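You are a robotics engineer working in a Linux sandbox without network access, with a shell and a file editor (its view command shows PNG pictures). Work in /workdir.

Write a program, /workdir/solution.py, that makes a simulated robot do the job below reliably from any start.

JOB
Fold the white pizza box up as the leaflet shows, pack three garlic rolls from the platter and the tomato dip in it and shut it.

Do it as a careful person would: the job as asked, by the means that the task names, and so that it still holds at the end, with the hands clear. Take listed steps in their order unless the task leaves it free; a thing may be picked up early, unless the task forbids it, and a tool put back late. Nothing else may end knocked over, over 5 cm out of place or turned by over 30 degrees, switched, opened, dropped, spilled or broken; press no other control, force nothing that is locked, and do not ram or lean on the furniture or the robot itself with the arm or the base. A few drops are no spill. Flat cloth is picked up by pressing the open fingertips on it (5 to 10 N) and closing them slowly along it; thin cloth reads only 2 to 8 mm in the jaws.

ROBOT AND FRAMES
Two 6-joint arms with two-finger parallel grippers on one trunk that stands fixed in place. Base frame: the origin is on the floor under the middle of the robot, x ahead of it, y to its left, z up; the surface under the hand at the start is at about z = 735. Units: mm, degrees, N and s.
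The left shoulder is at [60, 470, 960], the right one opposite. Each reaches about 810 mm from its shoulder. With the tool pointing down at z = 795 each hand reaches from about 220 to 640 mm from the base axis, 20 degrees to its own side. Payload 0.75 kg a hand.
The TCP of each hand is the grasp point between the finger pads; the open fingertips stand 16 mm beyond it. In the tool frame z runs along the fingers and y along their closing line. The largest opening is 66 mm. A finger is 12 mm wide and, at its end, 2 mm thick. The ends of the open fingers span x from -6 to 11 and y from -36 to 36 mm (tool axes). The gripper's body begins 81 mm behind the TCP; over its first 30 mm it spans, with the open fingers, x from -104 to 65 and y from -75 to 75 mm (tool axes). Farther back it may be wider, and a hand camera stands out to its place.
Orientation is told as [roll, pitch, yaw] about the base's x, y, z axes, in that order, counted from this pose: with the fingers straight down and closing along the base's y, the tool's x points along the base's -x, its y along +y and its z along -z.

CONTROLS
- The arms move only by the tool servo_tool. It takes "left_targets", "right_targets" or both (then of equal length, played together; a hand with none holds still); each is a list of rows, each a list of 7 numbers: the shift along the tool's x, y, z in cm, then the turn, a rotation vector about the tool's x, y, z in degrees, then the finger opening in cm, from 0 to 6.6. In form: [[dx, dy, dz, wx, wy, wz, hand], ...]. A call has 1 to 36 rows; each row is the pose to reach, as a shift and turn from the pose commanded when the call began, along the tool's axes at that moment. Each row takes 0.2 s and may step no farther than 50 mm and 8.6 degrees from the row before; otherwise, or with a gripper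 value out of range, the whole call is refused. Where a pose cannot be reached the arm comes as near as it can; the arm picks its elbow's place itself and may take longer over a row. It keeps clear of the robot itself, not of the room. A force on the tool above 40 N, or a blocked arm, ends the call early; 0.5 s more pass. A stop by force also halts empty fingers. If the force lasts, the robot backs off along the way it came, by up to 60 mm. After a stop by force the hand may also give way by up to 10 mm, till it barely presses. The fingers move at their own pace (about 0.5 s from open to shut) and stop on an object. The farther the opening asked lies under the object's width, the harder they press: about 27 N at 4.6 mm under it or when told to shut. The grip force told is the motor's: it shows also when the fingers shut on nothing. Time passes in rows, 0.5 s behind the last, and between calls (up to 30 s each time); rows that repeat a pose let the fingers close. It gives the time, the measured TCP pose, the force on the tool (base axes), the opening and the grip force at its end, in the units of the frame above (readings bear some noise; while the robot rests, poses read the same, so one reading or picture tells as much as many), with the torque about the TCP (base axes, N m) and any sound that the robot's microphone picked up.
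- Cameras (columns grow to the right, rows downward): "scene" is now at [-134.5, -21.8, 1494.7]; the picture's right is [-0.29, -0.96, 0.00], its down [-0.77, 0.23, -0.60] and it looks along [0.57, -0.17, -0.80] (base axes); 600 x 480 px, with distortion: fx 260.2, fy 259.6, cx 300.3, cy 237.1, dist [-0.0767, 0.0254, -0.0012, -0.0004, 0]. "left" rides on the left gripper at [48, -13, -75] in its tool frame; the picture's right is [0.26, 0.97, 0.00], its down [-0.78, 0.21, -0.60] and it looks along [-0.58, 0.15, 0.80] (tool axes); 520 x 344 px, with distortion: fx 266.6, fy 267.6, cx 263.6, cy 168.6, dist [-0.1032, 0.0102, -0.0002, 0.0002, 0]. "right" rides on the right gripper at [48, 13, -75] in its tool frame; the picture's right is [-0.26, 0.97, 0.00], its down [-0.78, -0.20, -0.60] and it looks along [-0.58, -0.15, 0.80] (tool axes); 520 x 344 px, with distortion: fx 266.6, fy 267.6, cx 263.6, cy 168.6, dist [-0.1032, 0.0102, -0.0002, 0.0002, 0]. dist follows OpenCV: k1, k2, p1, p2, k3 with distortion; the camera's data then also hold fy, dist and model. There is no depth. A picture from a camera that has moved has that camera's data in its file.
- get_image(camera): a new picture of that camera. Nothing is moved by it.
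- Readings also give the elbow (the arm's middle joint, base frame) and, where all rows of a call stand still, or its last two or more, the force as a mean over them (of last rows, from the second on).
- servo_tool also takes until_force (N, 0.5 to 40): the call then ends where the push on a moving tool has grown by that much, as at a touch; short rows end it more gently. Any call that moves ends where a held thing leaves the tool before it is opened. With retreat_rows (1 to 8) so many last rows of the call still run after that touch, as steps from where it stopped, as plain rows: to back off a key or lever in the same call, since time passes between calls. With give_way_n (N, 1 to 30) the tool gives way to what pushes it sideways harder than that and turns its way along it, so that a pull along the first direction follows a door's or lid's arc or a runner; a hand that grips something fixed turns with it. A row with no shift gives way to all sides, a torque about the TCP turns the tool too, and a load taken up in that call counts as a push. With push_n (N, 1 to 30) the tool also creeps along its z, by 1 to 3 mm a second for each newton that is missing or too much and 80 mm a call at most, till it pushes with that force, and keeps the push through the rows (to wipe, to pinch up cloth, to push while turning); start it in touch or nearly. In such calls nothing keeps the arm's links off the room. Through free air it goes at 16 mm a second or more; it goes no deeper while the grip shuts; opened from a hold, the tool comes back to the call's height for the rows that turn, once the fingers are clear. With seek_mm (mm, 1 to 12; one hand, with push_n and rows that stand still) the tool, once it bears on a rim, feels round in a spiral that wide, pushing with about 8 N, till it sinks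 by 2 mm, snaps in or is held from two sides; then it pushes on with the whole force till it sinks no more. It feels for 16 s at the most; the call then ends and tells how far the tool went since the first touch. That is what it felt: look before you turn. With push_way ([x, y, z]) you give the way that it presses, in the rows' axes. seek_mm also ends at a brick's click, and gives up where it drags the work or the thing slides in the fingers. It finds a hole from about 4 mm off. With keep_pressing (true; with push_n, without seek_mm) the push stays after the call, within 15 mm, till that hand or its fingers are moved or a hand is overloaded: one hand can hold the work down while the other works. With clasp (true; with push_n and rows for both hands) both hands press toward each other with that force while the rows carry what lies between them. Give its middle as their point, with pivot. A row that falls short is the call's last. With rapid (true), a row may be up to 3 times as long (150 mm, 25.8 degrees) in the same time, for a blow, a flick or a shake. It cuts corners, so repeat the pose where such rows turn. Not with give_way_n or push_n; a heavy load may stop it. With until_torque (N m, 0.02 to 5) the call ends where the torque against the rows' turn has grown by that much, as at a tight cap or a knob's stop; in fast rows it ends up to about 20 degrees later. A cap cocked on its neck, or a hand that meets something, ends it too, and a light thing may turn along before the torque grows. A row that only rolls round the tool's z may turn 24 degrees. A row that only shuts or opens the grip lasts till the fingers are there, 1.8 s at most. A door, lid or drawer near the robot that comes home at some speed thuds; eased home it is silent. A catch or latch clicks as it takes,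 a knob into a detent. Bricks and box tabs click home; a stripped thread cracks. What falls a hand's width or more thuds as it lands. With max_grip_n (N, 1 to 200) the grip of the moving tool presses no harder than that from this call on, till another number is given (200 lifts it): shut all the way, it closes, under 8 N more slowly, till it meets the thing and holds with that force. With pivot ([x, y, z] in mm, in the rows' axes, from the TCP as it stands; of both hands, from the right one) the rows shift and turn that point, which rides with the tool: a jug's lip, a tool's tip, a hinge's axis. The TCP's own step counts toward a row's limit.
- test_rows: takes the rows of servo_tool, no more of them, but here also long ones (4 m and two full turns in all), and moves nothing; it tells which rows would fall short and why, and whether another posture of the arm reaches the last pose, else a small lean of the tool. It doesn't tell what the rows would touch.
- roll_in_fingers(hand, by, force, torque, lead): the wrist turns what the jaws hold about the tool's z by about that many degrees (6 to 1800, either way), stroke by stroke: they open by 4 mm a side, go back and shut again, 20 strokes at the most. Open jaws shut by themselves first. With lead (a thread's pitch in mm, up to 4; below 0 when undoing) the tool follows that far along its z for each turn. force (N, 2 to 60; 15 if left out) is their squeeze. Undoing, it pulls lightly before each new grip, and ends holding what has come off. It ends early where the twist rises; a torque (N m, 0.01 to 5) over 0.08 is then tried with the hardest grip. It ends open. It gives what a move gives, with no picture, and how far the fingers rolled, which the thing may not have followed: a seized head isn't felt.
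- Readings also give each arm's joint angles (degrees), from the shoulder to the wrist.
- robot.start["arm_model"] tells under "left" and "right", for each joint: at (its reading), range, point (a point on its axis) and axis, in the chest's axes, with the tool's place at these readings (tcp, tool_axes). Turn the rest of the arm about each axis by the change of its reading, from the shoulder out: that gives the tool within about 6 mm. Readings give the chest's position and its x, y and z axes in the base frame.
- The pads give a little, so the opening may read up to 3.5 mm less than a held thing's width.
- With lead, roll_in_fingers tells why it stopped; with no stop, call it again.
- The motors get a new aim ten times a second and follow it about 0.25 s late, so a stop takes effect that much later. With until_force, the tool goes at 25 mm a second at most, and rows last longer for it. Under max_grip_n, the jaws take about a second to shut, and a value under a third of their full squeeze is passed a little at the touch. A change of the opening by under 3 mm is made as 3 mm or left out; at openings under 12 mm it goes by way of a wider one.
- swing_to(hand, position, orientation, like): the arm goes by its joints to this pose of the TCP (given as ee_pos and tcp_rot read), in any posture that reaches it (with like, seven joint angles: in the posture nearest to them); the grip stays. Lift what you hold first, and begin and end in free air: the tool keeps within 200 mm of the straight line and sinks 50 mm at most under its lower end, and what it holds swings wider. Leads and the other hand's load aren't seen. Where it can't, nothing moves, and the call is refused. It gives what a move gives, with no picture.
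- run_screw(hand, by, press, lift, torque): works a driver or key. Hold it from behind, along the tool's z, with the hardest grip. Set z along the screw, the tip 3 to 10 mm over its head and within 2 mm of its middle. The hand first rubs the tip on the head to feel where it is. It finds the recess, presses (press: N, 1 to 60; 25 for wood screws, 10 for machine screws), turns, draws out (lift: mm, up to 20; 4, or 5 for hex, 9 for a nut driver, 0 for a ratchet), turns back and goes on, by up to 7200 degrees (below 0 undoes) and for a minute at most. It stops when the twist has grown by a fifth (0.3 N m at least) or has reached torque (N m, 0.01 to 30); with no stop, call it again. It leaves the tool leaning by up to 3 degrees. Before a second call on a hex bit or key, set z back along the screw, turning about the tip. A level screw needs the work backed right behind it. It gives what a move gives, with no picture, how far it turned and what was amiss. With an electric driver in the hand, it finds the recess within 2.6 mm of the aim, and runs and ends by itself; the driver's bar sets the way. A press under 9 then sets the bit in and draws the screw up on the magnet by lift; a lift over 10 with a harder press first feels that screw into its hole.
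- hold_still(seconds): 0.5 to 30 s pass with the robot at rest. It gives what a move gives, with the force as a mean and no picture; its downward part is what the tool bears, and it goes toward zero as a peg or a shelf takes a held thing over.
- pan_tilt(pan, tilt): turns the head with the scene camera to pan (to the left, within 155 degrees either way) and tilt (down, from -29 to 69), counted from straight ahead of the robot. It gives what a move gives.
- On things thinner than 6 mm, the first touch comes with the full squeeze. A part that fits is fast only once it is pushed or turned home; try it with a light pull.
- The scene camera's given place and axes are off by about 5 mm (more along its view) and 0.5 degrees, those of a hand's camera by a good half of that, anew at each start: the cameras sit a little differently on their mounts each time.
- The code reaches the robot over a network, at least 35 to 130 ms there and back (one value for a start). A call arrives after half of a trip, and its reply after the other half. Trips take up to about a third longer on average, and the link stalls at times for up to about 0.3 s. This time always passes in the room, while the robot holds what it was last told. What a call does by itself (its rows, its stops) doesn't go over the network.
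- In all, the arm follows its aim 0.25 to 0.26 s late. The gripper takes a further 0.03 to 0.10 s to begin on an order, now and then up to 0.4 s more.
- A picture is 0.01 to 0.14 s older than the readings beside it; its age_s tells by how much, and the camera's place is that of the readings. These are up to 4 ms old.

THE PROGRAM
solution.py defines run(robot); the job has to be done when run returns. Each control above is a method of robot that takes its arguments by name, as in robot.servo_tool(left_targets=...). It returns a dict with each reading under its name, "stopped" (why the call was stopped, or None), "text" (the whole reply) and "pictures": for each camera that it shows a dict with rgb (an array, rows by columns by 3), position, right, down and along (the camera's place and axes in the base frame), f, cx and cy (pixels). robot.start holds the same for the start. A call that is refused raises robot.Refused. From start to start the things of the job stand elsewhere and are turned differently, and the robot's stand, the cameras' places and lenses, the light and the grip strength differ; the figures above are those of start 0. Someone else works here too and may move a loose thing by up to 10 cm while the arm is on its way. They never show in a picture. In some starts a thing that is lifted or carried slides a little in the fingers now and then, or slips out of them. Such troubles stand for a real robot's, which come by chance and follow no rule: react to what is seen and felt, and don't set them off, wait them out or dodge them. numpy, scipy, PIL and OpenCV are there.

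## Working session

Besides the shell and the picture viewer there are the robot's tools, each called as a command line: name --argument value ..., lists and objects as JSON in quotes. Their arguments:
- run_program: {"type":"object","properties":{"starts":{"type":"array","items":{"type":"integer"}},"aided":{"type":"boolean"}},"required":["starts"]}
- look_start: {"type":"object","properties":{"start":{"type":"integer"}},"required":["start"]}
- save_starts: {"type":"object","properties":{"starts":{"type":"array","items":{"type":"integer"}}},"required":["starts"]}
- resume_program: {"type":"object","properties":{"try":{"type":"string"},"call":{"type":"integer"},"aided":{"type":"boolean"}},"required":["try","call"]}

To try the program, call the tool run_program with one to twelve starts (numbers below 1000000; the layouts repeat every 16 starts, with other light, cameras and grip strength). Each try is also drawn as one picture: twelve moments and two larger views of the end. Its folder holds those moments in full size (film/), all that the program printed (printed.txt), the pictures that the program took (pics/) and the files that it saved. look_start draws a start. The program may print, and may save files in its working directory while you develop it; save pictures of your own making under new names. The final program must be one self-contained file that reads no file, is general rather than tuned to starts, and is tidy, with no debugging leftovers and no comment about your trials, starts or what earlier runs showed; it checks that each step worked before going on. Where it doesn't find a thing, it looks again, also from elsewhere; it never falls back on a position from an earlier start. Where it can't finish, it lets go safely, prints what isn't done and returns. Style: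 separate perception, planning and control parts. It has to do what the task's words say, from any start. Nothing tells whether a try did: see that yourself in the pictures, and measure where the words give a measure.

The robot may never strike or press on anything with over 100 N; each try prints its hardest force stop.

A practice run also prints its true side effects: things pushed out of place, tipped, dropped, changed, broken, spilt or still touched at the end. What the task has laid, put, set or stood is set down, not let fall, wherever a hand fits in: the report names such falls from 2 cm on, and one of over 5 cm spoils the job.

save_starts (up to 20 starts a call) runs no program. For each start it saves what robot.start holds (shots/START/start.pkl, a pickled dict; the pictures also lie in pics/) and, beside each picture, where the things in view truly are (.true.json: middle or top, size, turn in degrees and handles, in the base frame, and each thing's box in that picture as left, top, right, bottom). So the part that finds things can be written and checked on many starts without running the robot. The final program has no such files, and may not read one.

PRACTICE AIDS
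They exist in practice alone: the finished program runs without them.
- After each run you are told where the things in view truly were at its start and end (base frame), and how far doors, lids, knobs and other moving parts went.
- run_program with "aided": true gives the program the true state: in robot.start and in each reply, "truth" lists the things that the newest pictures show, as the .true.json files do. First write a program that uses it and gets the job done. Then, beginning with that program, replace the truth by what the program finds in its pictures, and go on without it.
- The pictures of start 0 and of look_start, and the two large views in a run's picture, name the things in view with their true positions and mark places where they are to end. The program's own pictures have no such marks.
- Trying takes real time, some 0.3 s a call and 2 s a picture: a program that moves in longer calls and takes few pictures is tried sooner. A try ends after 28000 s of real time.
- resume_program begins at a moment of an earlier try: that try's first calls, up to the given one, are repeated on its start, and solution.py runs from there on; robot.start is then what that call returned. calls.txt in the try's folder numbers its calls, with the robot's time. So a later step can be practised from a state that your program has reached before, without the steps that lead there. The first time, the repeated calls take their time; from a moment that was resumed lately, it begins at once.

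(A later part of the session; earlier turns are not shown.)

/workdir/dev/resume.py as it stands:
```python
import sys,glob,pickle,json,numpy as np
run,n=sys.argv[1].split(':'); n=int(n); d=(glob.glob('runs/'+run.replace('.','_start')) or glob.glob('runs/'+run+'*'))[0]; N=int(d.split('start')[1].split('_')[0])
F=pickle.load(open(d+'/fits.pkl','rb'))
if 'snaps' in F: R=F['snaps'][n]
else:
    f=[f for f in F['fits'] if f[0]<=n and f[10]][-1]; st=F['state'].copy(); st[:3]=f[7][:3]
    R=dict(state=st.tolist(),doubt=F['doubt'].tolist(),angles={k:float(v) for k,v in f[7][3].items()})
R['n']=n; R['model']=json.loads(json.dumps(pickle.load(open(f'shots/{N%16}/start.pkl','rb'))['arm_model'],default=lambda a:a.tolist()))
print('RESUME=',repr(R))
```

```bash
cd /workdir && cat src/f_plan.py src/g_arm.py
```

```text
# ----------------------------------------------------------------------------------------------
# Planning: where the box is worked on, and the hands' poses about it
# ----------------------------------------------------------------------------------------------

SHOULDER = {"left": vec(60, 470, 960), "right": vec(60, -470, 960)}
PARKED = {"left": Pose.at_tip(vec(320, 380, TABLE + 200), tool(-25), WIDE),
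          "right": Pose.at_tip(vec(320, -300, TABLE + 220), tool(30), WIDE)}

# For each stage, the place and yaw of the box at which the arms reach all that they must.
TRAY_BENCH = (410.0, 185.0, 6.0)
LID_BENCH = (393.0, 315.0, 0.0)
SHUT_BENCH = (385.0, 200.0, 0.0)
PACK_BENCH = (420.0, -20.0, -90.0)

# Places for the food on the floor of the box, with the heading at which the fingers fit in beside it.
SLOTS = ((31, -28, 165), (-31, 28, 152), (-31, -28, 225), (31, 28, 225))
GRASP_HEIGHT = 6.0
MEETING = vec(430, -40, TABLE + 230)


def set_after(angle):
    """The angle that a crease keeps after it has been bent this far."""
    return max(0.0, 0.63 * (angle - 18))


def is_at(box, bench, within=12.0):
    return np.hypot(box.x - bench[0], box.y - bench[1]) < within and abs(box.yaw - bench[2]) < within / 3


def between(start, goal, count):
    """Places of the box on its way to `goal`."""
    return [Box(*(vec(start.x, start.y, start.yaw) * (1 - t) + vec(goal.x, goal.y, goal.yaw) * t), start.angles)
            for t in np.linspace(0, 1, count + 1)[1:]]


def box_under(spots, tips):
    """The place of the flat blank, two spots of which lie under these fingertips."""
    def bearing(pair):
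        return np.degrees(np.arctan2(*(pair[0] - pair[1])[1::-1]))
    yaw = bearing(tips) - bearing(spots)
    return Box(*(tips[0] - turn(UP * yaw) @ spots[0])[:2], yaw)


def watching(point, heading, height=150.0, pitch=-15.0):
    """A pose from which the hand camera has `point` in the middle of its picture."""
    axes = tool(heading, pitch)
    along = axes @ vec(-0.62, 0, 0.79)
    camera = point + along * (height + 90) / along[2]
    return Pose(camera - axes @ vec(48, 0, -75), axes, WIDE)


def leaning(box, angle):
    """Tool axes that close along the box's Y, with the hand's top leaning toward its front by `angle`."""
    return turn(-box.axes[:, 0] * angle) @ tool(box.yaw)


def panel_point(box, name, x, y, face=0.0):
    """Where a point of the flat blank has got to; `face` is +1 on the inner side of the card, -1 on the outer."""
    rotation, shift = box.frames()[name]
    return rotation @ vec(x, y, CARD / 2 * (1 + face)) + shift


def inward(box, name):
    """The direction in which a panel folds."""
    return box.frames()[name][0][:, 2]


def spanning(box, rear, front, force=(0, 0, 0)):
    """The left hand with one fingertip at each of two points that lie one behind the other."""
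    across = box.local(front) - box.local(rear)
    lean = np.degrees(np.arctan2(-across[2], across[1]))
    return Pose.at_tip(rear, leaning(box, lean), min(np.linalg.norm(across), WIDE), -1, force)


def on_floor(box, height=0.0):
    """The left hand with its fingertips on the floor of the flat blank."""
    return Pose.at_tip(box.world((0, 30, CARD + height)), tool(box.yaw / 2 - 40, 8), 40)


def on_lid(box, height=0.0, y=-215.0):
    """The right hand with its fingertips on the flat lid."""
    return Pose.at_tip(box.world((0, y, CARD + 3 + height)), tool(62 + box.yaw / 3, 36), 40)


def from_behind(box, y):
    """The shut right hand on the middle line of the blank, leaning back out of the left hand's way."""
    return Pose.at_tip(box.world((0, y, CARD + 1)), turn(-box.axes[:, 1] * 5) @ leaning(box, -36), 0)


def on_front_wall(box):
    """The shut left hand on top of the front wall, leaning out of the lid's way."""
    return Pose.at_tip(box.world((0, 68, 56.5)), leaning(box, 62), 0)


def astride_side(box, opening, height=0.0):
    """The left hand with the near side wall between its fingers."""
    return Pose.at_tip(box.world((-81.5, 10, 24 + height)), tool(box.yaw + 90), opening)


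class Crease:
    """A crease whose parent lies flat on the table, and the poses of the left hand as it works on it. The inner
    fingertip stands on the parent, `inset` short of the crease; the hand leans inward about it."""

    def __init__(self, box, name):
        panel = PANELS[name]
        self.length = 52.0 if name == "inner" else panel.length
        self.out, self.axis = box.axes @ panel.out, box.axes @ panel.axis
        self.point = box.world(panel.hinge + UP * CARD / 2 - EY * (7 if "wing" in name else 0))
        self.upright = tool(box.yaw - (90 if panel.out[0] else 0))
        self.inner = -int(np.sign(self.upright[:, 1] @ self.out))

    def pose(self, inset, lean, opening, height=0.0, force=(0, 0, 0)):
        return Pose.at_tip(self.point - self.out * inset + UP * height, turn(self.axis * lean) @ self.upright, opening, self.inner, force)

    def upright_at(self, inset, lean):
        """The opening at which the fingers have closed the panel to just past upright."""
        return float(vec(inset - self.length / 8, self.length) @ cos_sin(lean)) - 5

    def stand_at(self, tip, inset):
        """Go on from where the inner fingertip has come down."""
        self.point = tip + self.out * inset


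def outside_of(box, name, angle, force=0.0, gap=0.0):
    """The left hand with its outer finger against the outside of a side wall or a wing."""
    panel = PANELS[name]
    side, y = np.sign(panel.hinge[0]), 30.0 if "side" in name else -205.0
    lean = turn(box.axes[:, 1] * side * np.interp(angle, (40, 75, 115), (21, 15, 0)))
    out, bent, edge = box.axes[:, 0] * side, box.but({name: angle}), panel.hinge[0] + side * panel.length
    if angle < 75:
        tip, way = panel_point(bent, name, edge, y, -1) - 9 * lean @ UP, unit(inward(bent, name) - out)
    else:
        tip, way = panel_point(bent, name, edge - side * 9, y, -1), inward(bent, name)
    return Pose.at_tip(tip + out * gap, lean @ tool(box.yaw - 90, 15), np.interp(angle, (100, 140), (WIDE, 30)), side, way * force)


def astride_ear(box, name, angle, opening, height=0.0, stand=85.0, lead=0.0):
    """The left hand with an ear between its fingers. It holds the side at the angle `stand`, and leans within
    the ear's plane as far as its reach asks for."""
    panel = PANELS[name]
    side, end = np.sign(panel.hinge[:2])
    point = panel_point(box.but({name: angle, panel.parent: stand}), name, side * 113, end * 125)
    homeward = (SHOULDER["left"] - point) * (1, 1, 0)
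    up = UP + unit(homeward) * np.clip((np.linalg.norm(homeward) - 500) / 216, 0, 0.45)
    y = inward(box.but({name: angle + lead, panel.parent: 85.0}), name) * -end
    z = -unit(up - y * (up @ y))
    return Pose.at_tip(point - z * height, np.c_[np.cross(y, z), y, z], opening)


def scoop_path(box):
    """One finger of the open left hand slides under the inner wall, raises the front wall with it, and breaks
    the crease along its top. Gives the poses in, up and over, and back."""
    def under(front, top, bend, along, lean, push):
        bent = box.but({"front": front, "top": top, "inner": box.angles["inner"] + bend})
        return Pose.at_tip(panel_point(bent, "inner", 0, 141 + along, -1), leaning(box, lean), WIDE, 1, inward(bent, "inner") * push)

    entry = [Pose.at_tip(box.world((0, y, 4.5)), leaning(box, 52), WIDE, 1) for y in (206, 184)]
    up = [under(*row, 3) for row in ((3, 4, 8, 38, 52), (14, 8, 12, 34, 52), (28, 8, 12, 28, 52), (44, 8, 10, 24, 52),
                                     (60, 7, 9, 23, 48), (76, 7, 9, 23, 44), (90, 7, 9, 23, 40))]
    over = [under(90, *row, 6) for row in ((22, 18, 23, 38), (42, 18, 24, 36), (62, 16, 26, 34), (82, 16, 28, 32), (88, 22, 30, 30))]
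    back = [over[2], over[0], up[-2], up[-3].but(box.axes[:, 1] * 25 + UP * 25)]
    return entry, up + over, [pose.but(force=(0, 0, 0)) for pose in back]


def roll_path(box):
    """The rear finger of the left hand carries the inner wall over and down into the tray; from where the front
    wall stands, the other finger backs it."""
    def bent(front, hem):
        top = min(hem - box.angles["inner"] - 6, 94)
        return box.but({"front": front, "top": top, "inner": hem - top})

    def carrying(state, along, gap=0.0):
        way = inward(state, "inner")
        return Pose.at_tip(panel_point(state, "inner", 0, 141 + along, -1) - way * gap, leaning(box, 38), 58, -1, way * (0 if gap else 3))

    hem = box.angles["top"] + box.angles["inner"]
    path = [carrying(box, 38, gap) for gap in (18, 3)]
    path += [carrying(bent(front, max(least, hem + 10)), 39) for front, least in ((58, 76), (68, 84)) if front > box.angles["front"]]
    for front, least, backing, along in ((80, 92, 40, 40), (87, 100, 38, 41), (90, 110, 34, 42), (90, 120, 28, 43),
                                         (90, 131, 21, 44), (90, 142, 15, 45), (90, 150, 10, 47), (90, 156, 7, 49)):
        if least > hem + 15 or least > 150:
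            state = bent(front, least)
            path.append(spanning(box, panel_point(state, "inner", 0, 141 + along, -1),
                                 panel_point(state, "front", 0, 81.3 + backing, -1), -UP * 2))
    return path


def astride_front(box, thickness, opening, height=0.0):
    """The left hand with the foot of the double front wall between its fingers."""
    return Pose.at_tip(box.world((0, 82.8 - thickness / 2, 9 + height)), leaning(box, 0), opening)


def astride_flap(box, raised, opening, height=0.0):
    """The right hand with the flap between its fingers, as it lifts the lid by that angle."""
    axes = leaning(box, raised / 2.6 - min(90 - box.angles["flap"], 32))
    crease = panel_point(box.but({"back": raised * 0.82, "lid": raised * 0.2}), "flap", 0, -287.8)
    return Pose.at_tip(crease - axes[:, 2] * (15 + height), axes, opening)


def behind_lid(box, back, lid, along, lean, gap=0.0, force=0.0, opening=0.0):
    """The right hand with its lower fingertip on the outside of the lid, `along` from the lid's crease."""
    bent = box.but({"back": back, "lid": lid})
    way = inward(bent, "lid")
    return Pose.at_tip(panel_point(bent, "lid", 0, -134.5 - along, -1) - way * gap, leaning(box, -lean), opening, -1, way * force)


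def lowering_path(box):
    """The right hand pushes the lid from where it stands up and over, till the wings have entered the tray."""
    start = box.angles["back"] + box.angles["lid"]

    def pushing(raised, gap, force):
        lid = max(np.interp(raised, (37, 98, 114, 144), (0, 12, 24, 54)), box.angles["lid"] if start > 60 else 0, raised - 90)
        along = np.interp(raised, (37, 98, 144, 152), (128, 100, 74, 58))
        return behind_lid(box, raised - lid, lid, along, np.interp(raised, (47, 98, 152), (55, 58, 55)), gap, force)

    first = pushing(min(start, 144), 22, 0)
    stages = np.arange(144, start + 4, -12)[::-1]
    return ([first.but(UP * 40 - box.axes[:, 1] * 60), first],
            [pushing(raised, max(0, 16 - 0.8 * (raised - start)), 2) for raised in stages] + [pushing(144, 0, 2)], pushing(152, 0, 3))


def behind_back_wall(box):
    """The shut right hand as a stop behind the back wall."""
    return Pose.at_tip(box.world((0, -83.5, 42)), leaning(box, -55), 0)


def astride_flap_crease(box, ajar, flap, gap=0.0, push=0.0):
    """The left hand with one fingertip on the lid, which stands `ajar`, and the other on the flap."""
    bent = box.but({"back": 89, "lid": 91 - ajar, "flap": flap})
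    way = inward(bent, "flap")
    return spanning(box, panel_point(bent, "lid", 0, -250, -1), panel_point(bent, "flap", 0, -319.8, -1) - way * gap, way * push - UP * 1.5)


def on_shut_lid(box, height=0.0, force=0.0):
    """The left hand with one fingertip on the lid and one over the front wall, which stops it where the lid lies flush."""
    return Pose.at_tip(box.world((0, 54, 56 + height)), leaning(box, 0), 51, 0, -UP * force)


def pitch_for(place):
    """How far the right hand must be pitched to reach a place on the table."""
    distance = np.linalg.norm((place - SHOULDER["right"])[:2])
    return float(np.interp(distance, (250, 330, 600, 690, 740), (-4, 10, 12, 34, 48)))


def over_food(place, height, opening):
    """The right hand over a piece of food that stands at `place`, on a line along which its camera keeps it in sight."""
    way, pitch = place - SHOULDER["right"], pitch_for(place)
    heading = np.degrees(np.arctan2(way[1], way[0]))
    back = -tool(heading, max(pitch - 12, 0))[:, 2]
    return Pose.at_tip(place + UP * GRASP_HEIGHT + back / back[2] * height, tool(heading, pitch), opening)


def handing_over(place):
    """The right hand holds the upturned dip, which it took at `place`, out to the left hand, lid first."""
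    swung = turn(EX * 90)
    return Pose.at_tip(MEETING + swung @ UP * GRASP_HEIGHT, swung @ tool(0, pitch_for(place)), 0)


def taking_over(lid, gap, opening):
    """The left hand with that dip between its fingers, which close across those of the right hand."""
    return Pose.at_tip(lid + EY * (GRASP_HEIGHT - DIP.height + gap), turn(-EX * 90) @ tool(-90, 8), opening)


def over_slot(box, slot, pitch, height, opening):
    """A hand with a piece of food over its place in the box."""
    x, y, heading = slot
    return Pose.at_tip(box.world((x, y, CARD + GRASP_HEIGHT + height)), tool(box.yaw + heading, pitch), opening)


def free_slot(packed):
    """The first slot that is clear of the food in the box, or else the one with most room."""
    def room(slot):
        return min([42.0] + [np.hypot(slot[0] - place[0], slot[1] - place[1]) for place in packed])
    return max(SLOTS, key=room)


# ----------------------------------------------------------------------------------------------
# Control: the soft arms
# ----------------------------------------------------------------------------------------------

JOINTS = [0, 1, 3, 4, 5, 6]
COMPLIANCE = vec(0.5, 0.2, 0.35, 0.8, 0.7, 3.0)      # degrees that each joint gives to a newton metre
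SAG = vec(0.0, 1.85, 1.8, 3.5, 3.5, 0.0)             # degrees that it sinks for a metre of lever
LAG = vec(0.27, 0.68, 0.5, 0.22, 0.26, 0.3)          # degrees that friction keeps it behind its aim


class Chain:
    """The kinematics of one arm."""

    def __init__(self, model, chest):
        self.zero, self.range = np.array(model["at"])[JOINTS], np.array(model["range"])[JOINTS]
        self.points = np.array(model["point"])[JOINTS] + chest
        self.axes = np.array([unit(axis) for axis in np.array(model["axis"])[JOINTS]])
        self.tcp = np.array(model["tcp"]) + chest
        self.tool = Rotation.from_matrix(np.array(model["tool_axes"]).T).as_matrix()
        self.shoulder = self.points[1]

    def forward(self, joints):
        """The tool's place and axes, and a point on each joint's axis with that axis."""
        rotation, shift, points, axes = np.eye(3), np.zeros(3), [], []
        for point, axis, angle in zip(self.points, self.axes, joints - self.zero):
            points.append(rotation @ point + shift)
            axes.append(rotation @ axis)
            step = turn(axis * angle)
            shift, rotation = shift + rotation @ (point - step @ point), rotation @ step
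        return rotation @ self.tcp + shift, rotation @ self.tool, np.array(points), np.array(axes)

    def jacobian(self, joints):
        place, axes, points, directions = self.forward(joints)
        return place, axes, np.r_[np.cross(directions, place - points).T, directions.T]

    def inverse(self, place, axes, joints, margin=0.0):
        """The joint angles near `joints` for a pose, and by how much they miss it. Out of reach, the tool leans."""
        weights = vec(1, 1, 1, 40, 40, 40)
        low, high = self.range[:, 0] + margin * vec(1, 1, 4, 1, 1, 1), self.range[:, 1] - margin
        for _ in range(50):
            now, now_axes, jacobian = self.jacobian(joints)
            miss = np.r_[place - now, np.radians(turn_of(axes @ now_axes.T))] * weights
            jacobian = jacobian * weights[:, None]
            for _ in range(2):
                change = np.linalg.solve(jacobian.T @ jacobian + 20 * np.eye(6), jacobian.T @ miss)
                jacobian = jacobian * ~((joints <= low) & (change < 0) | (joints >= high) & (change > 0))
            change *= min(1.0, 0.25 / max(np.abs(change).max(), 1e-9))
            before, joints = joints, np.clip(joints + np.degrees(change), low, high)
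            if np.abs(joints - before).max() < 0.003:
                break
        return joints, np.linalg.norm(miss)

    def give(self, joints, force, torque=(0, 0, 0)):
        """How far the joints stand from their aim under their own weight and a load on the tool."""
        _, _, jacobian = self.jacobian(joints)
        return SAG * (jacobian[:3].T @ -UP) / 1000 + COMPLIANCE * (jacobian.T @ np.r_[np.asarray(force) / 1000, torque])


class Arm:
    """One arm: its readings, how far its hand truly lies from them, and the aim that it was last given."""

    def __init__(self, name, start):
        self.name = name
        self.chain = Chain(start["arm_model"][name], np.array(start["chest position"]))
        self.offsets, self.shift = np.zeros(6), np.zeros(3)
        self.lag = np.zeros(6)
        self.read(start)
        self.recover_aim(self.reading.opening, False)

    def read(self, reply):
        self.reading = Pose(reply[self.name + "_ee_pos"], tool_axes(reply[self.name + "_tcp_rot"]), reply[self.name + "_gripper_width"])
        self.joints = self.chain.inverse(self.reading.place, self.reading.axes, np.array(reply[self.name + "_joint angles"])[JOINTS])[0]
        self.force, self.torque = np.array(reply[self.name + "_force"]), np.array(reply[self.name + "_wrist_torque"])
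        self.grip = reply[self.name + "_grip_force"]

    @property
    def pose(self):
        """Where the hand truly is."""
        return self.pose_at(self.joints, self.reading.opening)

    def pose_at(self, joints, opening, force=(0, 0, 0)):
        place, axes, _, _ = self.chain.forward(joints + self.offsets)
        return Pose(place + self.shift, axes, opening, force)

    def joints_for(self, pose, near=None):
        joints, miss = self.chain.inverse(pose.place - self.shift, pose.axes, (self.joints if near is None else near) + self.offsets, 3.0)
        return joints - self.offsets, miss

    def calibrate(self, offsets, shift):
        joints = self.joints_for(self.goal)[0]
        self.offsets, self.shift = offsets.copy(), shift.copy()
        self.goal = self.pose_at(joints, self.goal.opening, self.goal.force)

    def aims(self, path):
        """The poses to command so that the soft arm passes through `path`."""
        joints, aims = self.joints_for(self.goal)[0], []
        for pose in path:
            before, joints = joints, self.joints_for(pose, joints)[0]
            if pose.force[2] > -8:
                self.lag = np.clip(self.lag + 5 * (joints - before), -LAG, LAG)
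            place, axes, _, _ = self.chain.forward(joints - self.chain.give(joints, -pose.force) + self.lag + self.trim)
            aims.append(Pose(place, axes, pose.opening))
        return aims

    def rows(self, aims):
        start = self.aim
        return [[*map(float, start.axes.T @ (aim.place - start.place) / 10), *map(float, turn_of(start.axes.T @ aim.axes)),
                 float(np.clip(aim.opening, 0, WIDE)) / 10] for aim in aims]

    def recover_aim(self, opening, let_go):
        """After a call that ended off its last row: reckon the aim from the readings."""
        joints = self.joints if let_go else self.joints - self.chain.give(self.joints, self.force, self.torque) + self.lag
        self.trim = np.zeros(6)
        self.aim = Pose(*self.chain.forward(joints)[:2], opening)
        self.goal = self.pose.but(opening=opening)

    def miss(self):
        """How far the fingertips stand from their goal."""
        return self.goal.tip() - self.pose.tip()

    def anchor(self):
        """In free air: go on from where the hand has got to, and take what it has missed into the coming aims."""
        due = self.joints - self.chain.give(self.joints, np.zeros(3)) + self.lag
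        reckoned = Pose(*self.chain.forward(due)[:2], self.aim.opening)
        if reckoned.steps_to(self.aim, 28, 5) > 1:
            self.aim = reckoned
        self.trim = np.clip(self.chain.inverse(self.aim.place, self.aim.axes, self.joints)[0] - due, -2.5, 2.5)
        self.goal = self.pose.but(opening=self.goal.opening)


class Motion:
    """Plays paths of true poses on the robot."""

    def __init__(self, robot, start):
        self.robot = robot
        self.arms = {name: Arm(name, start) for name in HANDS}
        self.stopped, self.clicks = None, 0

    @property
    def blocked(self):
        """Whether the last move ended on something hard."""
        return "force" in (self.stopped or "")

    def take(self, reply):
        for arm in self.arms.values():
            arm.read(reply)
        self.stopped = reply["stopped"]
        self.clicks += "".join(re.findall("heard: (.*)", reply["text"])).count("click")

    def play(self, step=30.0, swing=6.5, hold=0, left=None, right=None, carrying=False, **options):
        """Move one hand or both through their poses. Gives whether they got through."""
        paths = {}
        for name, poses in (("left", left), ("right", right)):
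            if poses:
                paths[name] = []
                for a, b in zip([self.arms[name].goal, *poses], poses):
                    count = a.steps_to(b, step, swing)
                    paths[name] += [a.towards(b, (i + 1) / count) for i in range(count)]
                paths[name] += [poses[-1]] * hold
        while paths:
            plans = {name: self.eased(self.arms[name], path) for name, path in paths.items()}
            length = min(max(map(len, plans.values())), 36)
            parts = {name: (plan + plan[-1:] * length)[:length] for name, plan in plans.items()}
            reply = self.robot.servo_tool(**{name + "_targets": self.arms[name].rows([aim for _, aim in part])
                                             for name, part in parts.items()}, **options)
            self.take(reply)
            stop = self.stopped or ""
            for name, part in parts.items():
                self.arms[name].goal, self.arms[name].aim = part[-1]
            if stop or "out of reach" in reply["text"]:
                self.recover(parts, "measured one" in stop)
                if carrying or "left the tool" not in stop:
                    self.stopped = stop or "out of reach"
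                    return False
                length = min(int(re.search(r"row (\d+)", stop + " row 36").group(1)), length)
                plans = {name: plan + plan[-1:] * (length + 1 - len(plan)) for name, plan in plans.items()}
            paths = {name: [pose for pose, _ in plan[length:]] for name, plan in plans.items() if plan[length:]}
        return True

    def recover(self, moved, let_go):
        """After a stop. If the robot has dropped its aims, a hand that was at rest gets its own again."""
        resting = [(arm, arm.goal) for name, arm in self.arms.items() if name not in moved and let_go]
        for _ in range(4):
            for name, arm in self.arms.items():
                if name in moved or let_go:
                    arm.recover_aim(arm.aim.opening, let_go)
            if not resting:
                return
            arm, goal = resting[0]
            plan = self.eased(arm, [goal])
            self.take(self.robot.servo_tool(**{arm.name + "_targets": arm.rows([aim for _, aim in plan])}))
            arm.goal, arm.aim = plan[-1]
            if "measured one" not in (self.stopped or ""):
                return
        for arm in self.arms.values():
            arm.recover_aim(arm.aim.opening, True)

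    @staticmethod
    def eased(arm, path):
        """Pairs of pose and aim, with further rows wherever the aims lie too far apart."""
        plan, last = [], arm.aim
        for pose, aim in zip(path, arm.aims(path)):
            count = last.steps_to(aim, 48, 8.3)
            plan += [(pose, last.towards(aim, (i + 1) / count)) for i in range(count)]
            last = aim
        return plan

    def move(self, arm, poses, **options):
        return self.play(**{arm.name: poses}, **options)

    def insist(self, arm, poses, **options):
        """As `move`, for a way out of touch: after a stop, go on to the last pose."""
        return any(self.move(arm, part, **options) for part in (poses, poses[-1:], poses[-1:]))

    def settle(self, arm, pose, within=1.5, tries=3):
        """Go to a pose in free air, and correct till the fingertips stand there."""
        for _ in range(tries):
            arm.anchor()
            if np.linalg.norm(pose.tip() - arm.pose.tip()) < within:
                break
            if not self.move(arm, [pose], step=15):
                return False
        return True
```

```bash
cd /workdir && sed -n 285,428p src/h_job.py
```

```text
        """Fold two side walls or two wings upright."""
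        ears = {ear: 12 for ear, panel in PANELS.items() if panel.parent in names}
        for attempt in range(4):
            for name in names:
                if self.box.angles[name] < eased - 4:
                    self.ease_up(name, eased)
            todo = [name for name in names[::-1] if self.box.angles[name] < upright]
            if not todo:
                return
            self.keep_near(20 if attempt else 32)
            self.locate(hold_at / 2, None, *view)
            self.press_down(self.right, from_behind(self.box, hold_at), 25)
            self.tracker.look("left")
            for name in todo:
                self.press_over(name)
            self.rise(self.right, 110)
            self.park(self.right)
            self.locate(PANELS[names[0]].hinge[1], {**{name: 25 for name in todo}, **ears}, view[0] / 2, -27)
        if min(self.box.angles[name] for name in names) < 80:
            raise Failed(f"the {names[0]} and the {names[1]} would not stay up")

    def fold_sides(self):
        self.stand_up(("near side", "far side"), 37, 87, -50, (-50, -5))

    def fold_wings_and_flap(self):
        self.stand_up(("near wing", "far wing"), 27, 88, -308, (-70, 10))
        self.ease_up("flap", 44)

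    def turn_ear(self, name, square):
        """Take an ear between the fingers and turn it well past square. On the way back, push its side wall to the angle `square`."""
        arm, box = self.left, self.box
        side, start = PANELS[name].parent, box.angles[name]
        stand = box.angles[side] - 4

        def at(*values, **more):
            return astride_ear(box, name, *values, **more)

        self.move(arm, [at(start, 46, 90, stand), at(start, 46, 45, stand)], swing=8)
        self.settle(arm, at(start, 46, 38, stand), 2.0, 1)
        self.move(arm, [at(start, 46, 0, stand), at(start, 25), at(start, 4)], step=12, hold=2, max_grip_n=200)
        self.note("fork")
        if start < 78:
            self.move(arm, [at(angle, 4, lead=angle / 20) for angle in np.linspace(start, 166, 29)[1:]], swing=8.2, hold=6)
            self.note("ear")
            self.move(arm, [at(angle, 4, lead=(angle - 90) / 9) for angle in np.linspace(159, 90, 11)], swing=8.2)
        self.move(arm, [at(90, 0)] * 3 + [at(90, 0, stand=square - short) for short in (7, 3, 0, 0)], swing=8.2)
        self.note("square")
        self.insist(arm, [at(90, 26, stand=square - 2)] * 2 + [at(88, 26, 50, 90), at(88, WIDE, 70)], swing=8.2)
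        self.tracker.expect(box.but({name: 86, side: 89}), 4, 2)

    def fold_ears(self):
        """The inner wall is eased first: once the ears are in, the hand has no room to start it. It will only
        roll over if neither side leans out, which lifts its ear into the way, and not both lean in."""
        self.ease_up("inner", 7)
        self.press_down(self.right, on_lid(self.box, y=-266), 24)
        self.locate(pitch=-25)
        for name, least, most in (("far back ear", 0, 99), ("near back ear", 0, 99), ("near front ear", 85.5, 99), ("far front ear", 85.5, 90.8)):
            side, square = PANELS[name].parent, 96.0
            for _ in range(4):
                self.turn_ear(name, square)
                self.locate(PANELS[name].hinge[1] / 2, {name: 45, side: 4}, pitch=-25)
                if self.box.angles[name] >= 78 and least < self.box.angles[side] < most:
                    break
                square = np.clip(square + 88.5 - self.box.angles[side], 90, 103)
            if self.box.angles[name] < 70:
                raise Failed(f"the {name} would not stay in")
        self.rise(self.right, 90)

    def hold_floor(self):
        """Press the floor down through the gap between the back ears. The fingers go in along their length, since
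        they tip the tray if they come to bear on an ear."""
        for _ in range(4):
            self.locate(110, {"inner": 6}, -20, -20)
            pose = from_behind(self.box, -44)
            self.press_down(self.right, pose, 26, -1.2 * pose.axes[:, 2])
            if self.tracker.look("left"):
                return
            self.rise(self.right, 90)
        raise Failed("the tray would not lie flat under the hand")

    def scoop_front(self):
        arm = self.left
        entry, over, back = scoop_path(self.box)
        self.move(arm, [entry[0].but(UP * 70), entry[0].but(UP * 12)])
        self.settle(arm, entry[0], 1.5, 2)
        for pose in entry[1:] + over:
            if not self.move(arm, [pose], step=6, swing=4) or np.linalg.norm(arm.force) > 22:
                break
            self.note("scoop")
        self.insist(arm, back, step=14)
        self.rise(arm, 50)
        self.tracker.expect(self.box.but({"front": 50, "top": 47, "inner": self.box.angles["inner"] + 4}), 2, 1)

    def roll_inner_wall(self):
        arm, path = self.left, roll_path(self.box)
        self.move(arm, [path[0].but(UP * 50), path[0].but(UP * 12)])
        self.settle(arm, path[0], 2.0, 2)
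        for pose in path[1:]:
            if not self.move(arm, [pose], step=8, swing=4, max_grip_n=200) and self.motion.blocked:
                return False
            self.note("roll")
        return True

    def pinch_home(self):
        """Pinch the foot of the double wall shut. Then grip so lightly that the inner wall can slide, and draw its
        tabs down into their slots. Gives whether the wall was shut."""
        arm, box = self.left, self.box
        for height in (0, -3, -5):
            for thickness, opening in ((26, 26), (21, 19), (16, 10), (11, 0), (10, 0)):
                went = self.move(arm, [astride_front(box, thickness, opening, height)], step=12, hold=3, max_grip_n=200)
                self.note("shut")
                if not went and self.motion.blocked:
                    return False
            if arm.reading.opening < 11:
                break
        self.move(arm, [arm.goal.but(opening=0)], hold=4, max_grip_n=4)
        if arm.grip > 9:
            for opening in (16, 0):
                self.move(arm, [arm.goal.but(opening=opening)], hold=7, max_grip_n=4)
        for force in (5, 10, 14, 18):
            self.move(arm, [arm.goal.but(opening=0, force=-UP * force)], hold=4, max_grip_n=4)
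            self.note("sink")
        return 5 < arm.reading.opening < 20

    def fold_front(self):
        creases, home = {"front": 18, "top": 15, "inner": 10}, {"front": 90, "top": 91, "inner": 89}
        arm, heard = self.left, self.motion.clicks
        self.hold_floor()
        for _ in range(7):
            if self.box.angles["top"] < 25:
                self.scoop_front()
                self.locate(100, creases, -20, -20, {"top": 2}, reach=0)
                continue
            if self.box.angles["front"] < 80:
                astride = self.roll_inner_wall()
            else:
                astride = self.move(arm, [astride_front(self.box, 26, 30, height) for height in (110, 65)], hold=1)
            shut = astride and self.pinch_home()
            self.insist(arm, [arm.goal.but(opening=min(arm.reading.opening + 21, WIDE), force=(0, 0, 0))], hold=2, max_grip_n=200)
            self.rise(arm, 110, WIDE)
            if shut:
                self.press_down(arm, on_front_wall(self.box), 28)
                self.rise(arm, 70, WIDE)
            if self.motion.clicks >= heard + 2:
```

```bash
cd /workdir && cat mk.sh dev/vis.py && ls dev && cat dev/dry.py | head -150
```

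```text
# sh mk.sh START|RUN:CALL|- xN : solution.py = src + harness + experiment, then a dry run
s=$1; shift; cat src/*.py dev/harness.py $(for x in "$@"; do echo dev/$x.py; done) > solution.py
case $s in *:*) python3 dev/resume.py $s >> solution.py;; esac
[ "$s" = "-" ] || python3 dev/dry2.py $s
import sys,pickle,json,glob,time
for f in sorted(glob.glob("src/*.py"))+["dev/harness.py"]: exec(compile(open(f).read(),f,"exec"))
from PIL import Image
def rundir(run): return (glob.glob('runs/'+run.replace('.','_start')) or sorted(glob.glob(f'runs/{run}*')))[-1]
def load(run): return pickle.load(open(rundir(run)+'/out.pkl','rb'))
def draw(view,box,s=1.5,txt='',crop=None,flip=False):
    im=(255*(view.rgb/255)**.75).astype(np.uint8); im=cv2.resize(im,None,fx=s,fy=s,interpolation=cv2.INTER_CUBIC)
    if box is not None:
        S=Sight(box,view); uv=(view.project(S.points)+.5)*s-.5
        for m,c in((S.outline,(255,0,0)),(S.dark,(0,200,0)),(S.rim,(0,80,255))):
            for u,v in uv[m]:
                if abs(u)<5000 and abs(v)<5000: cv2.circle(im,(int(u*16),int(v*16)),14,c,-1,cv2.LINE_AA,4)
    if crop: im=np.ascontiguousarray(im[int(crop[1]*s):int(crop[3]*s),int(crop[0]*s):int(crop[2]*s)])
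    if flip: im=np.ascontiguousarray(im[::-1,::-1])
    cv2.putText(im,txt,(3,14),0,.5,(255,255,0)); return im
def sheet(ims,n,name='tmp/a.jpg'):
    H=max(i.shape[0] for i in ims); W=max(i.shape[1] for i in ims); ims=[np.pad(i,((0,H-i.shape[0]),(0,W-i.shape[1]),(0,0))) for i in ims]
    while len(ims)%n: ims.append(ims[0]*0)
    Image.fromarray(np.vstack([np.hstack(ims[i:i+n]) for i in range(0,len(ims),n)])).save(name,quality=88)
all.py
base.py
calls.py
ctl0.py
ctl1.py
dry.py
dry2.py
dryall.py
e1.py
e2.py
e3.py
e4.py
e5.py
e6.py
e7.py
fit0.py
fitk.py
g1.py
harness.py
kin.py
lg.sh
lib.py
mont.py
rect.py
replay.py
resume.py
showfit.py
strip.py
t1.py
t2.py
t3.py
t4.py
t5.py
t6.py
t7.py
vis.py
x1.py
x10.py
x11.py
x12.py
x13.py
x13_ok.py
x14.py
x15.py
x16.py
x2.py
x3.py
x4.py
x5.py
x6.py
x7.py
x8.py
x9.py
import sys,json,runpy; sys.path.insert(0,'dev')
from lib import *; from kin import Kin
BOXES=[((-35,-75,-110),(35,75,-81)),((-125,-21,-150),(-60,21,-92)),((-60,-30,-200),(35,30,-110)),((40,-22,-98),(65,22,-72)),((-25,-50,-81),(25,50,-45))]
def cloud(b,n=4):
    g=np.stack(np.meshgrid(*[np.linspace(b[0][i],b[1][i],n) for i in range(3)]),-1).reshape(-1,3); return g
PTS=np.vstack([cloud(b,5) for b in BOXES[:4]])
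def sdf(P,b):
    c=(V(*b[0])+b[1])/2; e=(V(*b[1])-b[0])/2; q=np.abs(P-c)-e
def body(K,q):
    p,R,P,A=K.fk(q,True); return p,R,PTS@R.T+p,P[2]+np.linspace(0,1,8)[:,None]*(P[4]-P[2])
def gap(a,b):
    d=[]
    for x,y in((a,b),(b,a)):
        L=(x[2]-y[0])@y[1]; F=(x[3]-y[0])@y[1]
        d+=[min(sdf(L,bx).min(),sdf(F,bx).min()-35) for bx in BOXES]
    return min(min(d),np.linalg.norm(a[3][:,None]-b[3],axis=2).min()-70)
class Fake:
    class Refused(Exception): pass
    def __init__(s,n,start=None):
        s.start=start or pickle.load(open(f'shots/{n}/start.pkl','rb'))
        st0=pickle.load(open(f'shots/{n}/start.pkl','rb')); s.pics=st0['pictures']
        s.tr=s.start.get('truth') or json.load(open(f'shots/{n}/pics/000_scene.true.json'))['things']; s.start['truth']=s.tr
        s.K={h:Kin(st0['arm_model'][h]) for h in HANDS}; s.q={h:np.delete(s.start[h+'_joint angles'],2) for h in s.K}
        s.c={h:[np.array(s.start[h+'_ee_pos']),rpy2R(s.start[h+'_tcp_rot']),66] for h in s.K}; s.n=0
    def rep(s):
        r=dict(s.start); r['pictures']={}; r['text']=''; r['stopped']=None; r['sound']=None
        for h in s.K:
            r[h+'_ee_pos']=list(s.c[h][0]); r[h+'_tcp_rot']=list(R2rpy(s.c[h][1])); r[h+'_gripper_width']=max(s.c[h][2],s.fakeg(h)); r[h+'_joint angles']=list(np.insert(s.q[h],2,0)); r[h+'_grip_force']=10
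        return r
    def fakeg(s,h): return 45 if s.c[h][2] in(1,20) else 0
    def servo_tool(s,left_targets=None,right_targets=None,**k):
        s.n+=1; T={h:r for h,r in (('left',left_targets),('right',right_targets)) if r}; c0={h:list(s.c[h]) for h in T}; W={}
        def note(k,v): W[k]=min(W.get(k,999),v)
        for i in range(len(next(iter(T.values())))):
            for h,rows in T.items():
                r=rows[i]; p=c0[h][0]+c0[h][1]@V(*r[:3])*10; R=c0[h][1]@rotv(r[3:6]); s.q[h],e=s.K[h].ik(p,R,s.q[h]); s.c[h]=[p,R,r[6]*10]
                note(h+' ik',16-e*8); note(h+' sing',abs(s.q[h][4])+5); note(h+' elbow',s.q[h][2]-8)
            if i%2==0 or i==len(rows)-1:
                b={h:body(s.K[h],s.q[h]) for h in HANDS}; note('hands',gap(b['left'],b['right']))
                for h in T: note(h+' table',b[h][2][:,2].min()-735+5); note(h+' platform',sdf(b[h][2],((-500,-900,0),(180,900,833))).min())
        bad={k:round(v) for k,v in W.items() if v<15}
        if bad:
            import traceback; fr=[f for f in traceback.extract_stack() if f.filename=='solution.py' and f.name not in('go','mv','<module>','play','move','call','settle')]
            print('  !!',s.n,[(f.name,f.lineno) for f in fr][-2:],bad,file=sys.stderr)
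        return s.rep()
    def swing_to(s,hand,position,orientation,**k):
        s.c[hand][:2]=np.array(position),rpy2R(orientation); s.q[hand],e=s.K[hand].ik(*s.c[hand][:2],s.q[hand])
        if e>1: print('  !! swing',hand,e,file=sys.stderr)
        return s.rep()
    def get_image(s,camera): return dict(stopped=None,text='',truth=s.tr,pictures={camera:s.pics[camera]})
    def hold_still(s,seconds): return s.rep()
    def pan_tilt(s,**k): return s.rep()
if __name__=='__main__':
    import os,io,contextlib,glob
    a=sys.argv[1]
    if ':' in a:
        d=glob.glob('runs/'+a.split(':')[0]+'*')[0]; log=pickle.load(open(d+'/out.pkl','rb')); st=dict([r for _,_,r in log if 'left_ee_pos' in r][-1]); st['truth']=log[-1][2]['truth']
        f=Fake(int(d.split('start')[1])%16,st)
    else: f=Fake(int(a))
    g=runpy.run_path('solution.py'); os.chdir('tmp')
    with contextlib.redirect_stdout(io.StringIO()): g['run'](f)
    print('dry ok',f.n,'calls')
```

```bash
cd /workdir && cat dev/harness.py dev/dry2.py dev/dryall.py dev/resume.py dev/x16.py dev/all.py; cat dev/replay.py
```

```text
# ---------------- development harness (not part of the final program) ----------------
import pickle, sys, time
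LOG=[]
def say(*a): LOG.append(' '.join(map(str,a)))
np.set_printoptions(precision=1, suppress=True, linewidth=220)
TRUE={'right side':'near side','left side':'far side','right front ear':'near front ear','left front ear':'far front ear','right back ear':'near back ear','left back ear':'far back ear','front wall':'front','wall top':'top','inner wall':'inner','back wall':'back','lid':'lid','right lid wing':'near wing','left lid wing':'far wing','lid flap':'flap'}
ABBR={'near side':'Sn','far side':'Sf','near front ear':'Efn','far front ear':'Eff','near back ear':'Ebn','far back ear':'Ebf','front':'F','top':'T','inner':'I','back':'B','lid':'L','near wing':'Wn','far wing':'Wf','flap':'P','floor':'_'}
def true_box(things,old=None):
    b=old.copy() if old else Box(0,0,0); b.z=getattr(old,'z',0); b.tilt=getattr(old,'tilt',0); b.fresh=set()
    for t in things or []:
        if t['name']=='white pizza box': b.x,b.y,b.yaw=*t['centre'][:2],wrap(t['yaw']+180); b.z=t['centre'][2]-736; b.tilt=t['tilt']
        elif t['name'][16:] in TRUE: b.angles[TRUE[t['name'][16:]]]=t['now']; b.fresh.add(TRUE[t['name'][16:]])
    return b
def fmt(b,only=None):
    return '(%.0f,%.0f,%.0f%s) '%(b.x,b.y,b.yaw,' z%d t%d'%(b.z,b.tilt) if getattr(b,'z',0)>1 or getattr(b,'tilt',0)>1 else '')+' '.join('%s%s%.0f'%(ABBR[k],'=' if k in getattr(b,'fresh',[k]) else '~',v) for k,v in b.angles.items() if abs(v)>1.5 and (only is None or k in only))
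class Logged:
    def __init__(s,robot):
        s._r=robot; s.start=robot.start; s.Refused=robot.Refused; s.log=[]; s.snap=None; s.snaps={}; s.n=RESUME['n'] if 'RESUME' in globals() else 0; s.truth=true_box(robot.start.get('truth')); s.time=robot.start.get('time',0)
        s.log.append(('start',{},robot.start,None))
    def __getattr__(s,name):
        f=getattr(s._r,name)
        def call(**k):
            if s.snap: s.snaps[s.n]=s.snap()
            r=f(**k); s.n+=name!='test_rows'; s.truth=true_box(r.get('truth'),s.truth); s.time=r.get('time',s.time)
            fr=sys._getframe(1); st=[]
            while fr and len(st)<7:
                st.append('%s:%d'%(fr.f_code.co_name,fr.f_lineno)); fr=fr.f_back
            st=[x for x in st if x.split(':')[0] not in('play','move','<lambda>')][:4]
            s.log.append((name,k,r,st))
            if r.get('stopped') and 'as was asked' not in r['stopped']: say('   STOP',s.n,st[:2],r['stopped'][11:80])
            for l in r.get('text','').split('\n'):
                if 'out of reach' in l: say('   SHORT',s.n,st[:3],l[:5],l[55:140])
                if 'heard' in l: say('   SOUND',s.n,l[:80])
            return r
        return call
    def save(s): pickle.dump(s.log,open('out.pkl','wb'))
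class Dev(Packer):
    """prints estimate against truth; with aid=True wrong angles are put right from the truth"""
    aid=False; only=None
    def __init__(s,robot):
        s.R=Logged(robot); st=dict(robot.start); s.dry=st.get('dry'); s.fits=[]
        if 'RESUME' in globals(): st['arm_model']=RESUME['model']
        Packer.__init__(s,s.R,st); s.start=st; take=s.tracker.take; T=s.tracker
        s.R.snap=lambda: dict(state=T.state.tolist(),doubt=T.doubt.tolist(),angles={k:float(v) for k,v in T.angles.items()},
            arms={h:[[x.tolist() for x in (q.place,q.axes,np.array(q.opening),q.force)] for q in (a.aim,a.goal)]+[a.lag.tolist(),a.trim.tolist()] for h,a in s.motion.arms.items()})
        if 'RESUME' in globals():
            T.state,T.doubt,T.angles=np.array(RESUME['state']),np.array(RESUME['doubt']),dict(RESUME['angles'])
            for h,a in s.motion.arms.items():
                q=T.state[T.PART[h]]; a.calibrate(q[:6],q[6:9])
                if 'arms' in RESUME: q=RESUME['arms'][h]; a.aim,a.goal,a.lag,a.trim=Pose(*q[0]),Pose(*q[1]),np.array(q[2]),np.array(q[3])
        def logged_take(view,fit):
            before=s.tracker.box; e0=view.error.copy(); ok=take(view,fit) if not s.dry else True
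            s.fits.append((s.R.n,view.place,view.axes,view.pivot,e0,fit.error,(before.x,before.y,before.yaw,before.angles),(fit.box.x,fit.box.y,fit.box.yaw,fit.box.angles),fit.count,fit.share,ok)); s.new=True
            return ok
        s.tracker.take=logged_take; s.new=False; s.events=[]; s.inner=False
        def watch(name):
            f=getattr(T,name)
            def call(*a,**k):
                if s.inner: return f(*a,**k)
                s.inner=True; b=T.box; i=len(s.R.log)
                try: out=f(*a,**k)
                finally: s.inner=False
                if name=='expect':
                    q=a[0] if a else None
                    a=(None if q is None or (q.x,q.y,q.yaw)==(b.x,b.y,b.yaw) else (q.x,q.y,q.yaw), {} if q is None else {n:v for n,v in q.angles.items() if v!=b.angles[n]},*a[1:])
                s.events.append((name,[None if isinstance(x,dict) and 'rgb' in x else x for x in a],k,i,len(s.R.log),s.R.n))
                return out
            setattr(T,name,call)
        for name in ('expect','look','find','see_fingers'): watch(name)
        if s.dry: s.tracker.look=lambda *a,**k: True; s.tracker.find=lambda *a,**k: True
    def note(s,tag,crease=None,inset=0,arm=None):
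        arm=arm or s.left; t=s.R.truth; b=s.box; line='%3d %3.0fs %s'%(s.R.n,s.R.time,tag)
        if s.new:
            s.new=False; f=s.fits[-1]; line+=' fit %d %.2f%s d(%.0f,%.0f,%.0f)'%(f[8],f[9],'' if f[10] else ' REJECTED',b.x-t.x,b.y-t.y,b.yaw-t.yaw)
            for k,v in t.angles.items():
                if k in t.fresh and abs(v-b.angles[k])>6: line+=' !%s=%.0f'%(ABBR[k],b.angles[k])
        else:
            A=t.axes.T; p=t.local(arm.pose.tip(crease.inner if crease else 0))
            line+=' tip %s F %s T %s g %.0f/%.0f'%(p.round().astype(int),(A@arm.force).round().astype(int),(A@arm.torque).round(1),arm.reading.opening,arm.grip)
        say(line,'|',fmt(t,s.only))
    def save(s):
        open('log.txt','w').write('\n'.join(LOG)+'\n'); print(LOG[-1] if LOG else '')
        s.R.snaps[s.R.n]=s.R.snap(); s.R.save(); pickle.dump(dict(events=s.events,snaps=s.R.snaps,first=RESUME['n'] if 'RESUME' in globals() else 0,fits=s.fits,state=s.tracker.state,doubt=s.tracker.doubt),open('fits.pkl','wb'))
def guarded(f):
    def run(robot):
        D=Dev(robot)
        try: f(D)
        except Exception:
            import traceback; traceback.print_exc(file=sys.stdout if not D.dry else sys.stderr)
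        finally: D.save()
    return run
ONLY=[[],[],['far side','near side','far front ear'],[k for k in PANELS if 'side' in k or k.endswith(' ear') or k=='inner'],['front','top','inner','far side','near side','far front ear','near front ear'],['flap','far wing','near wing'],['back','lid','flap'],['back'],['back','lid','flap','far wing','near wing']]
def do_steps(D,first=0,last=9):
    for i,(name,step) in list(enumerate(steps_of(D,D.start)))[first:last]:
        D.only=ONLY[i]; say('## %d %s n=%d t=%.0f'%(i,name,D.R.n,D.R.time))
        try: step()
        except (Failed,D.R.Refused) as e:
            D.only=None; D.let_go(); D.note('FAILED %s: %s'%(name,e)); return
    D.only=None; D.R.get_image(camera='scene'); D.note('DONE')
import sys,json,runpy,pickle,os,io,contextlib,glob,traceback; sys.path.insert(0,'dev')
from dry import *
class Fake2(Fake):
    def servo_tool(s,left_targets=None,right_targets=None,**k):
        for rows in (left_targets,right_targets):
            if rows:
                assert len(rows)<=36; a=np.array([[0]*7]+rows)
                assert np.linalg.norm(np.diff(a[:,:3],axis=0),axis=1).max()<=5.0,'step'
        return Fake.servo_tool(s,left_targets,right_targets,**k)
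    def get_image(s,camera):
        r=Fake.get_image(s,camera); r['dry']=True; return r
if __name__=='__main__':
    a=sys.argv[1]
    if ':' in a:
        d=(glob.glob('runs/'+a.split(':')[0].replace('.','_start')) or glob.glob('runs/'+a.split(':')[0]+'*'))[0]; log=pickle.load(open(d+'/out.pkl','rb')); n=a.split(':')[1]; first=pickle.load(open(d+'/fits.pkl','rb')).get('first',0); log=log[:int(n)-first+1]
        st=dict([e[2] for e in log if 'left_ee_pos' in e[2]][-1]); st['truth']=log[-1][2]['truth']; N=int(d.split('start')[1].split('_')[0])%16
        st['arm_model']=pickle.load(open(f'shots/{N}/start.pkl','rb'))['arm_model']; f=Fake2(N,st)
    else: f=Fake2(int(a)%16)
    f.start['dry']=True
    g=runpy.run_path('solution.py'); os.chdir('tmp')
    with contextlib.redirect_stdout(io.StringIO()): g['run'](f)
    print('dry ok',f.n,'calls')
@guarded
def run(D):
    D.tracker.expect(Box(D.R.truth.x,D.R.truth.y,D.R.truth.yaw)); D.tracker.expect=(lambda f: lambda box=None,*a: f(box if box is None or box.yaw!=22 else None,*a))(D.tracker.expect)
    pinch=D.pinch_home
    def pinched(): pinch(); D.motion.clicks+=2; return True
    D.pinch_home=pinched
    def pack():
        D.park(D.left)
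        for p,slot in zip(((272,-372),(727,-327),(660,-182),(362,-215)),SLOTS):
            D.inventory(); p=vec(*p,747); D.move(D.right,[over_food(p,h,WIDE) for h in(170,0,72)]); pitch=pitch_for(p); D.move(D.right,[over_slot(D.box,slot,max(pitch - 16, min(pitch + 8, 12)),h,0) for h in(76,0,100)])
        try: D.loose=lambda *a:[]; D.sweep(ROLL)
        except Failed: pass
        D.park(D.right)
    D.pack=pack
    do_steps(D); print([l for l in LOG if l[:2]=='##' or 'FAIL' in l],file=sys.stderr)
import sys,glob,pickle,json,numpy as np
run,n=sys.argv[1].split(':'); n=int(n); d=(glob.glob('runs/'+run.replace('.','_start')) or glob.glob('runs/'+run+'*'))[0]; N=int(d.split('start')[1].split('_')[0])
F=pickle.load(open(d+'/fits.pkl','rb'))
if 'snaps' in F: R=F['snaps'][n]
else:
    f=[f for f in F['fits'] if f[0]<=n and f[10]][-1]; st=F['state'].copy(); st[:3]=f[7][:3]
    R=dict(state=st.tolist(),doubt=F['doubt'].tolist(),angles={k:float(v) for k,v in f[7][3].items()})
R['n']=n; R['model']=json.loads(json.dumps(pickle.load(open(f'shots/{N%16}/start.pkl','rb'))['arm_model'],default=lambda a:a.tolist()))
print('RESUME=',repr(R))
@guarded
def run(D):
    do_steps(D,4,5)
@guarded
def run(D): do_steps(D)
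# replay.py RUN [-v] [-s n1,n2]: the tracker's events of a run, with the present code
exec(open('dev/vis.py').read())
def marks(v,fit,txt,s=1):
    v.error=fit.error; im=draw(v,None,s,txt); m=cv2.resize(v.robot,im.shape[1::-1],interpolation=0)>0; im[m]=im[m]//2+np.uint8([40,0,60])
    ch,lift,px,nm,off,resp,w=edge_profiles(fit.box,v,2)
    for p,r,ww in zip(px,resp,w):
        good=r[2:-2].max()>0.4; u=((p+.5)*s-.5)*16
        cv2.circle(im,(int(u[0]),int(u[1])),18,((0,200,0) if good else (255,0,0)) if ww==1 else ((0,120,255) if good else (255,200,0)),-1,cv2.LINE_AA,4)
    return im
def replay(run,show=(),verbose=False):
    log=load(run); F=pickle.load(open(rundir(run)+'/fits.pkl','rb')); old={f[0]:f for f in F['fits']}
    class R:
        def get_image(s,camera): return log[s.i][2]
    r=R(); M=Motion(r,log[0][2]); T=Tracker(r,M.arms); take=T.take; last=[]; ims=[]; at=0; truth=true_box(log[0][2].get('truth')); rows=[]
    def t2(view,fit): last[:]=[view,fit]; return take(view,fit)
    T.take=t2
    for name,a,k,i,j,n in F['events']:
        for l in log[at:j]: truth=true_box(l[2].get('truth'),truth)
        for l in log[at:i]:
            if 'left_ee_pos' in l[2]:
                M.take({'stopped':None,'text':'',**l[2]})
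        at=j; r.i=i
        for h,arm in M.arms.items():
            arm.goal=arm.pose.but(opening=F['snaps'][max(n-1,0)]['arms'][h][1][2])
        if name=='expect':
            b=T.box; T.expect(Box(*(a[0] or (b.x,b.y,b.yaw)),{**b.angles,**a[1]}),*a[2:]); continue
        if name=='see_fingers': T.see_fingers(a[0],log[0][2]['pictures'][a[0]]); continue
        t0=time.time()
        if name=='find': ok=T.find(168,log[0][2]['pictures']['scene']) if i==j else T.find()
        else:
            if n<20 and run.startswith('042'): a,k=a[:2],dict(reach=48)
            ok=T.look(*a,**k)
        b=T.box; v,f=last; o=old.get(n)
        line='%3d %s %s fit %d %.2f%s (was %d %.2f) d(%.0f,%.0f,%.0f)'%(n,name,a[0] if a and name=='look' else '',f.count,f.share,'' if ok else ' REJECTED',o[8],o[9],b.x-truth.x,b.y-truth.y,b.yaw-truth.yaw)
        bad=[' !%s=%.0f/%.0f'%(ABBR[q],b.angles[q],w) for q,w in truth.angles.items() if q in truth.fresh and abs(w-b.angles[q])>5 and not (q in('top','inner') and truth.angles['front']>80)]
        rows.append((f.share,o[9],time.time()-t0,len(bad),ok))
        if verbose or f.share<0.7 or bad: print(line+''.join(bad))
        if n in show: ims.append(marks(v,f,'%s %d %d %.2f'%(run,n,f.count,f.share)))
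    rows=np.array(rows); print(run,'looks',len(rows),'share %.2f was %.2f'%tuple(rows[:,:2].mean(0)),'time %.0f'%rows[:,2].sum(),'bad angles',rows[:,3].sum(),'rejected',(1-rows[:,4]).sum())
    return ims
if __name__=='__main__':
    show=eval(sys.argv[sys.argv.index('-s')+1]+',') if '-s' in sys.argv else ()
    ims=replay(sys.argv[1],show,'-v' in sys.argv)
    if ims: sheet(ims,3,'tmp/%s.jpg'%sys.argv[1])
```

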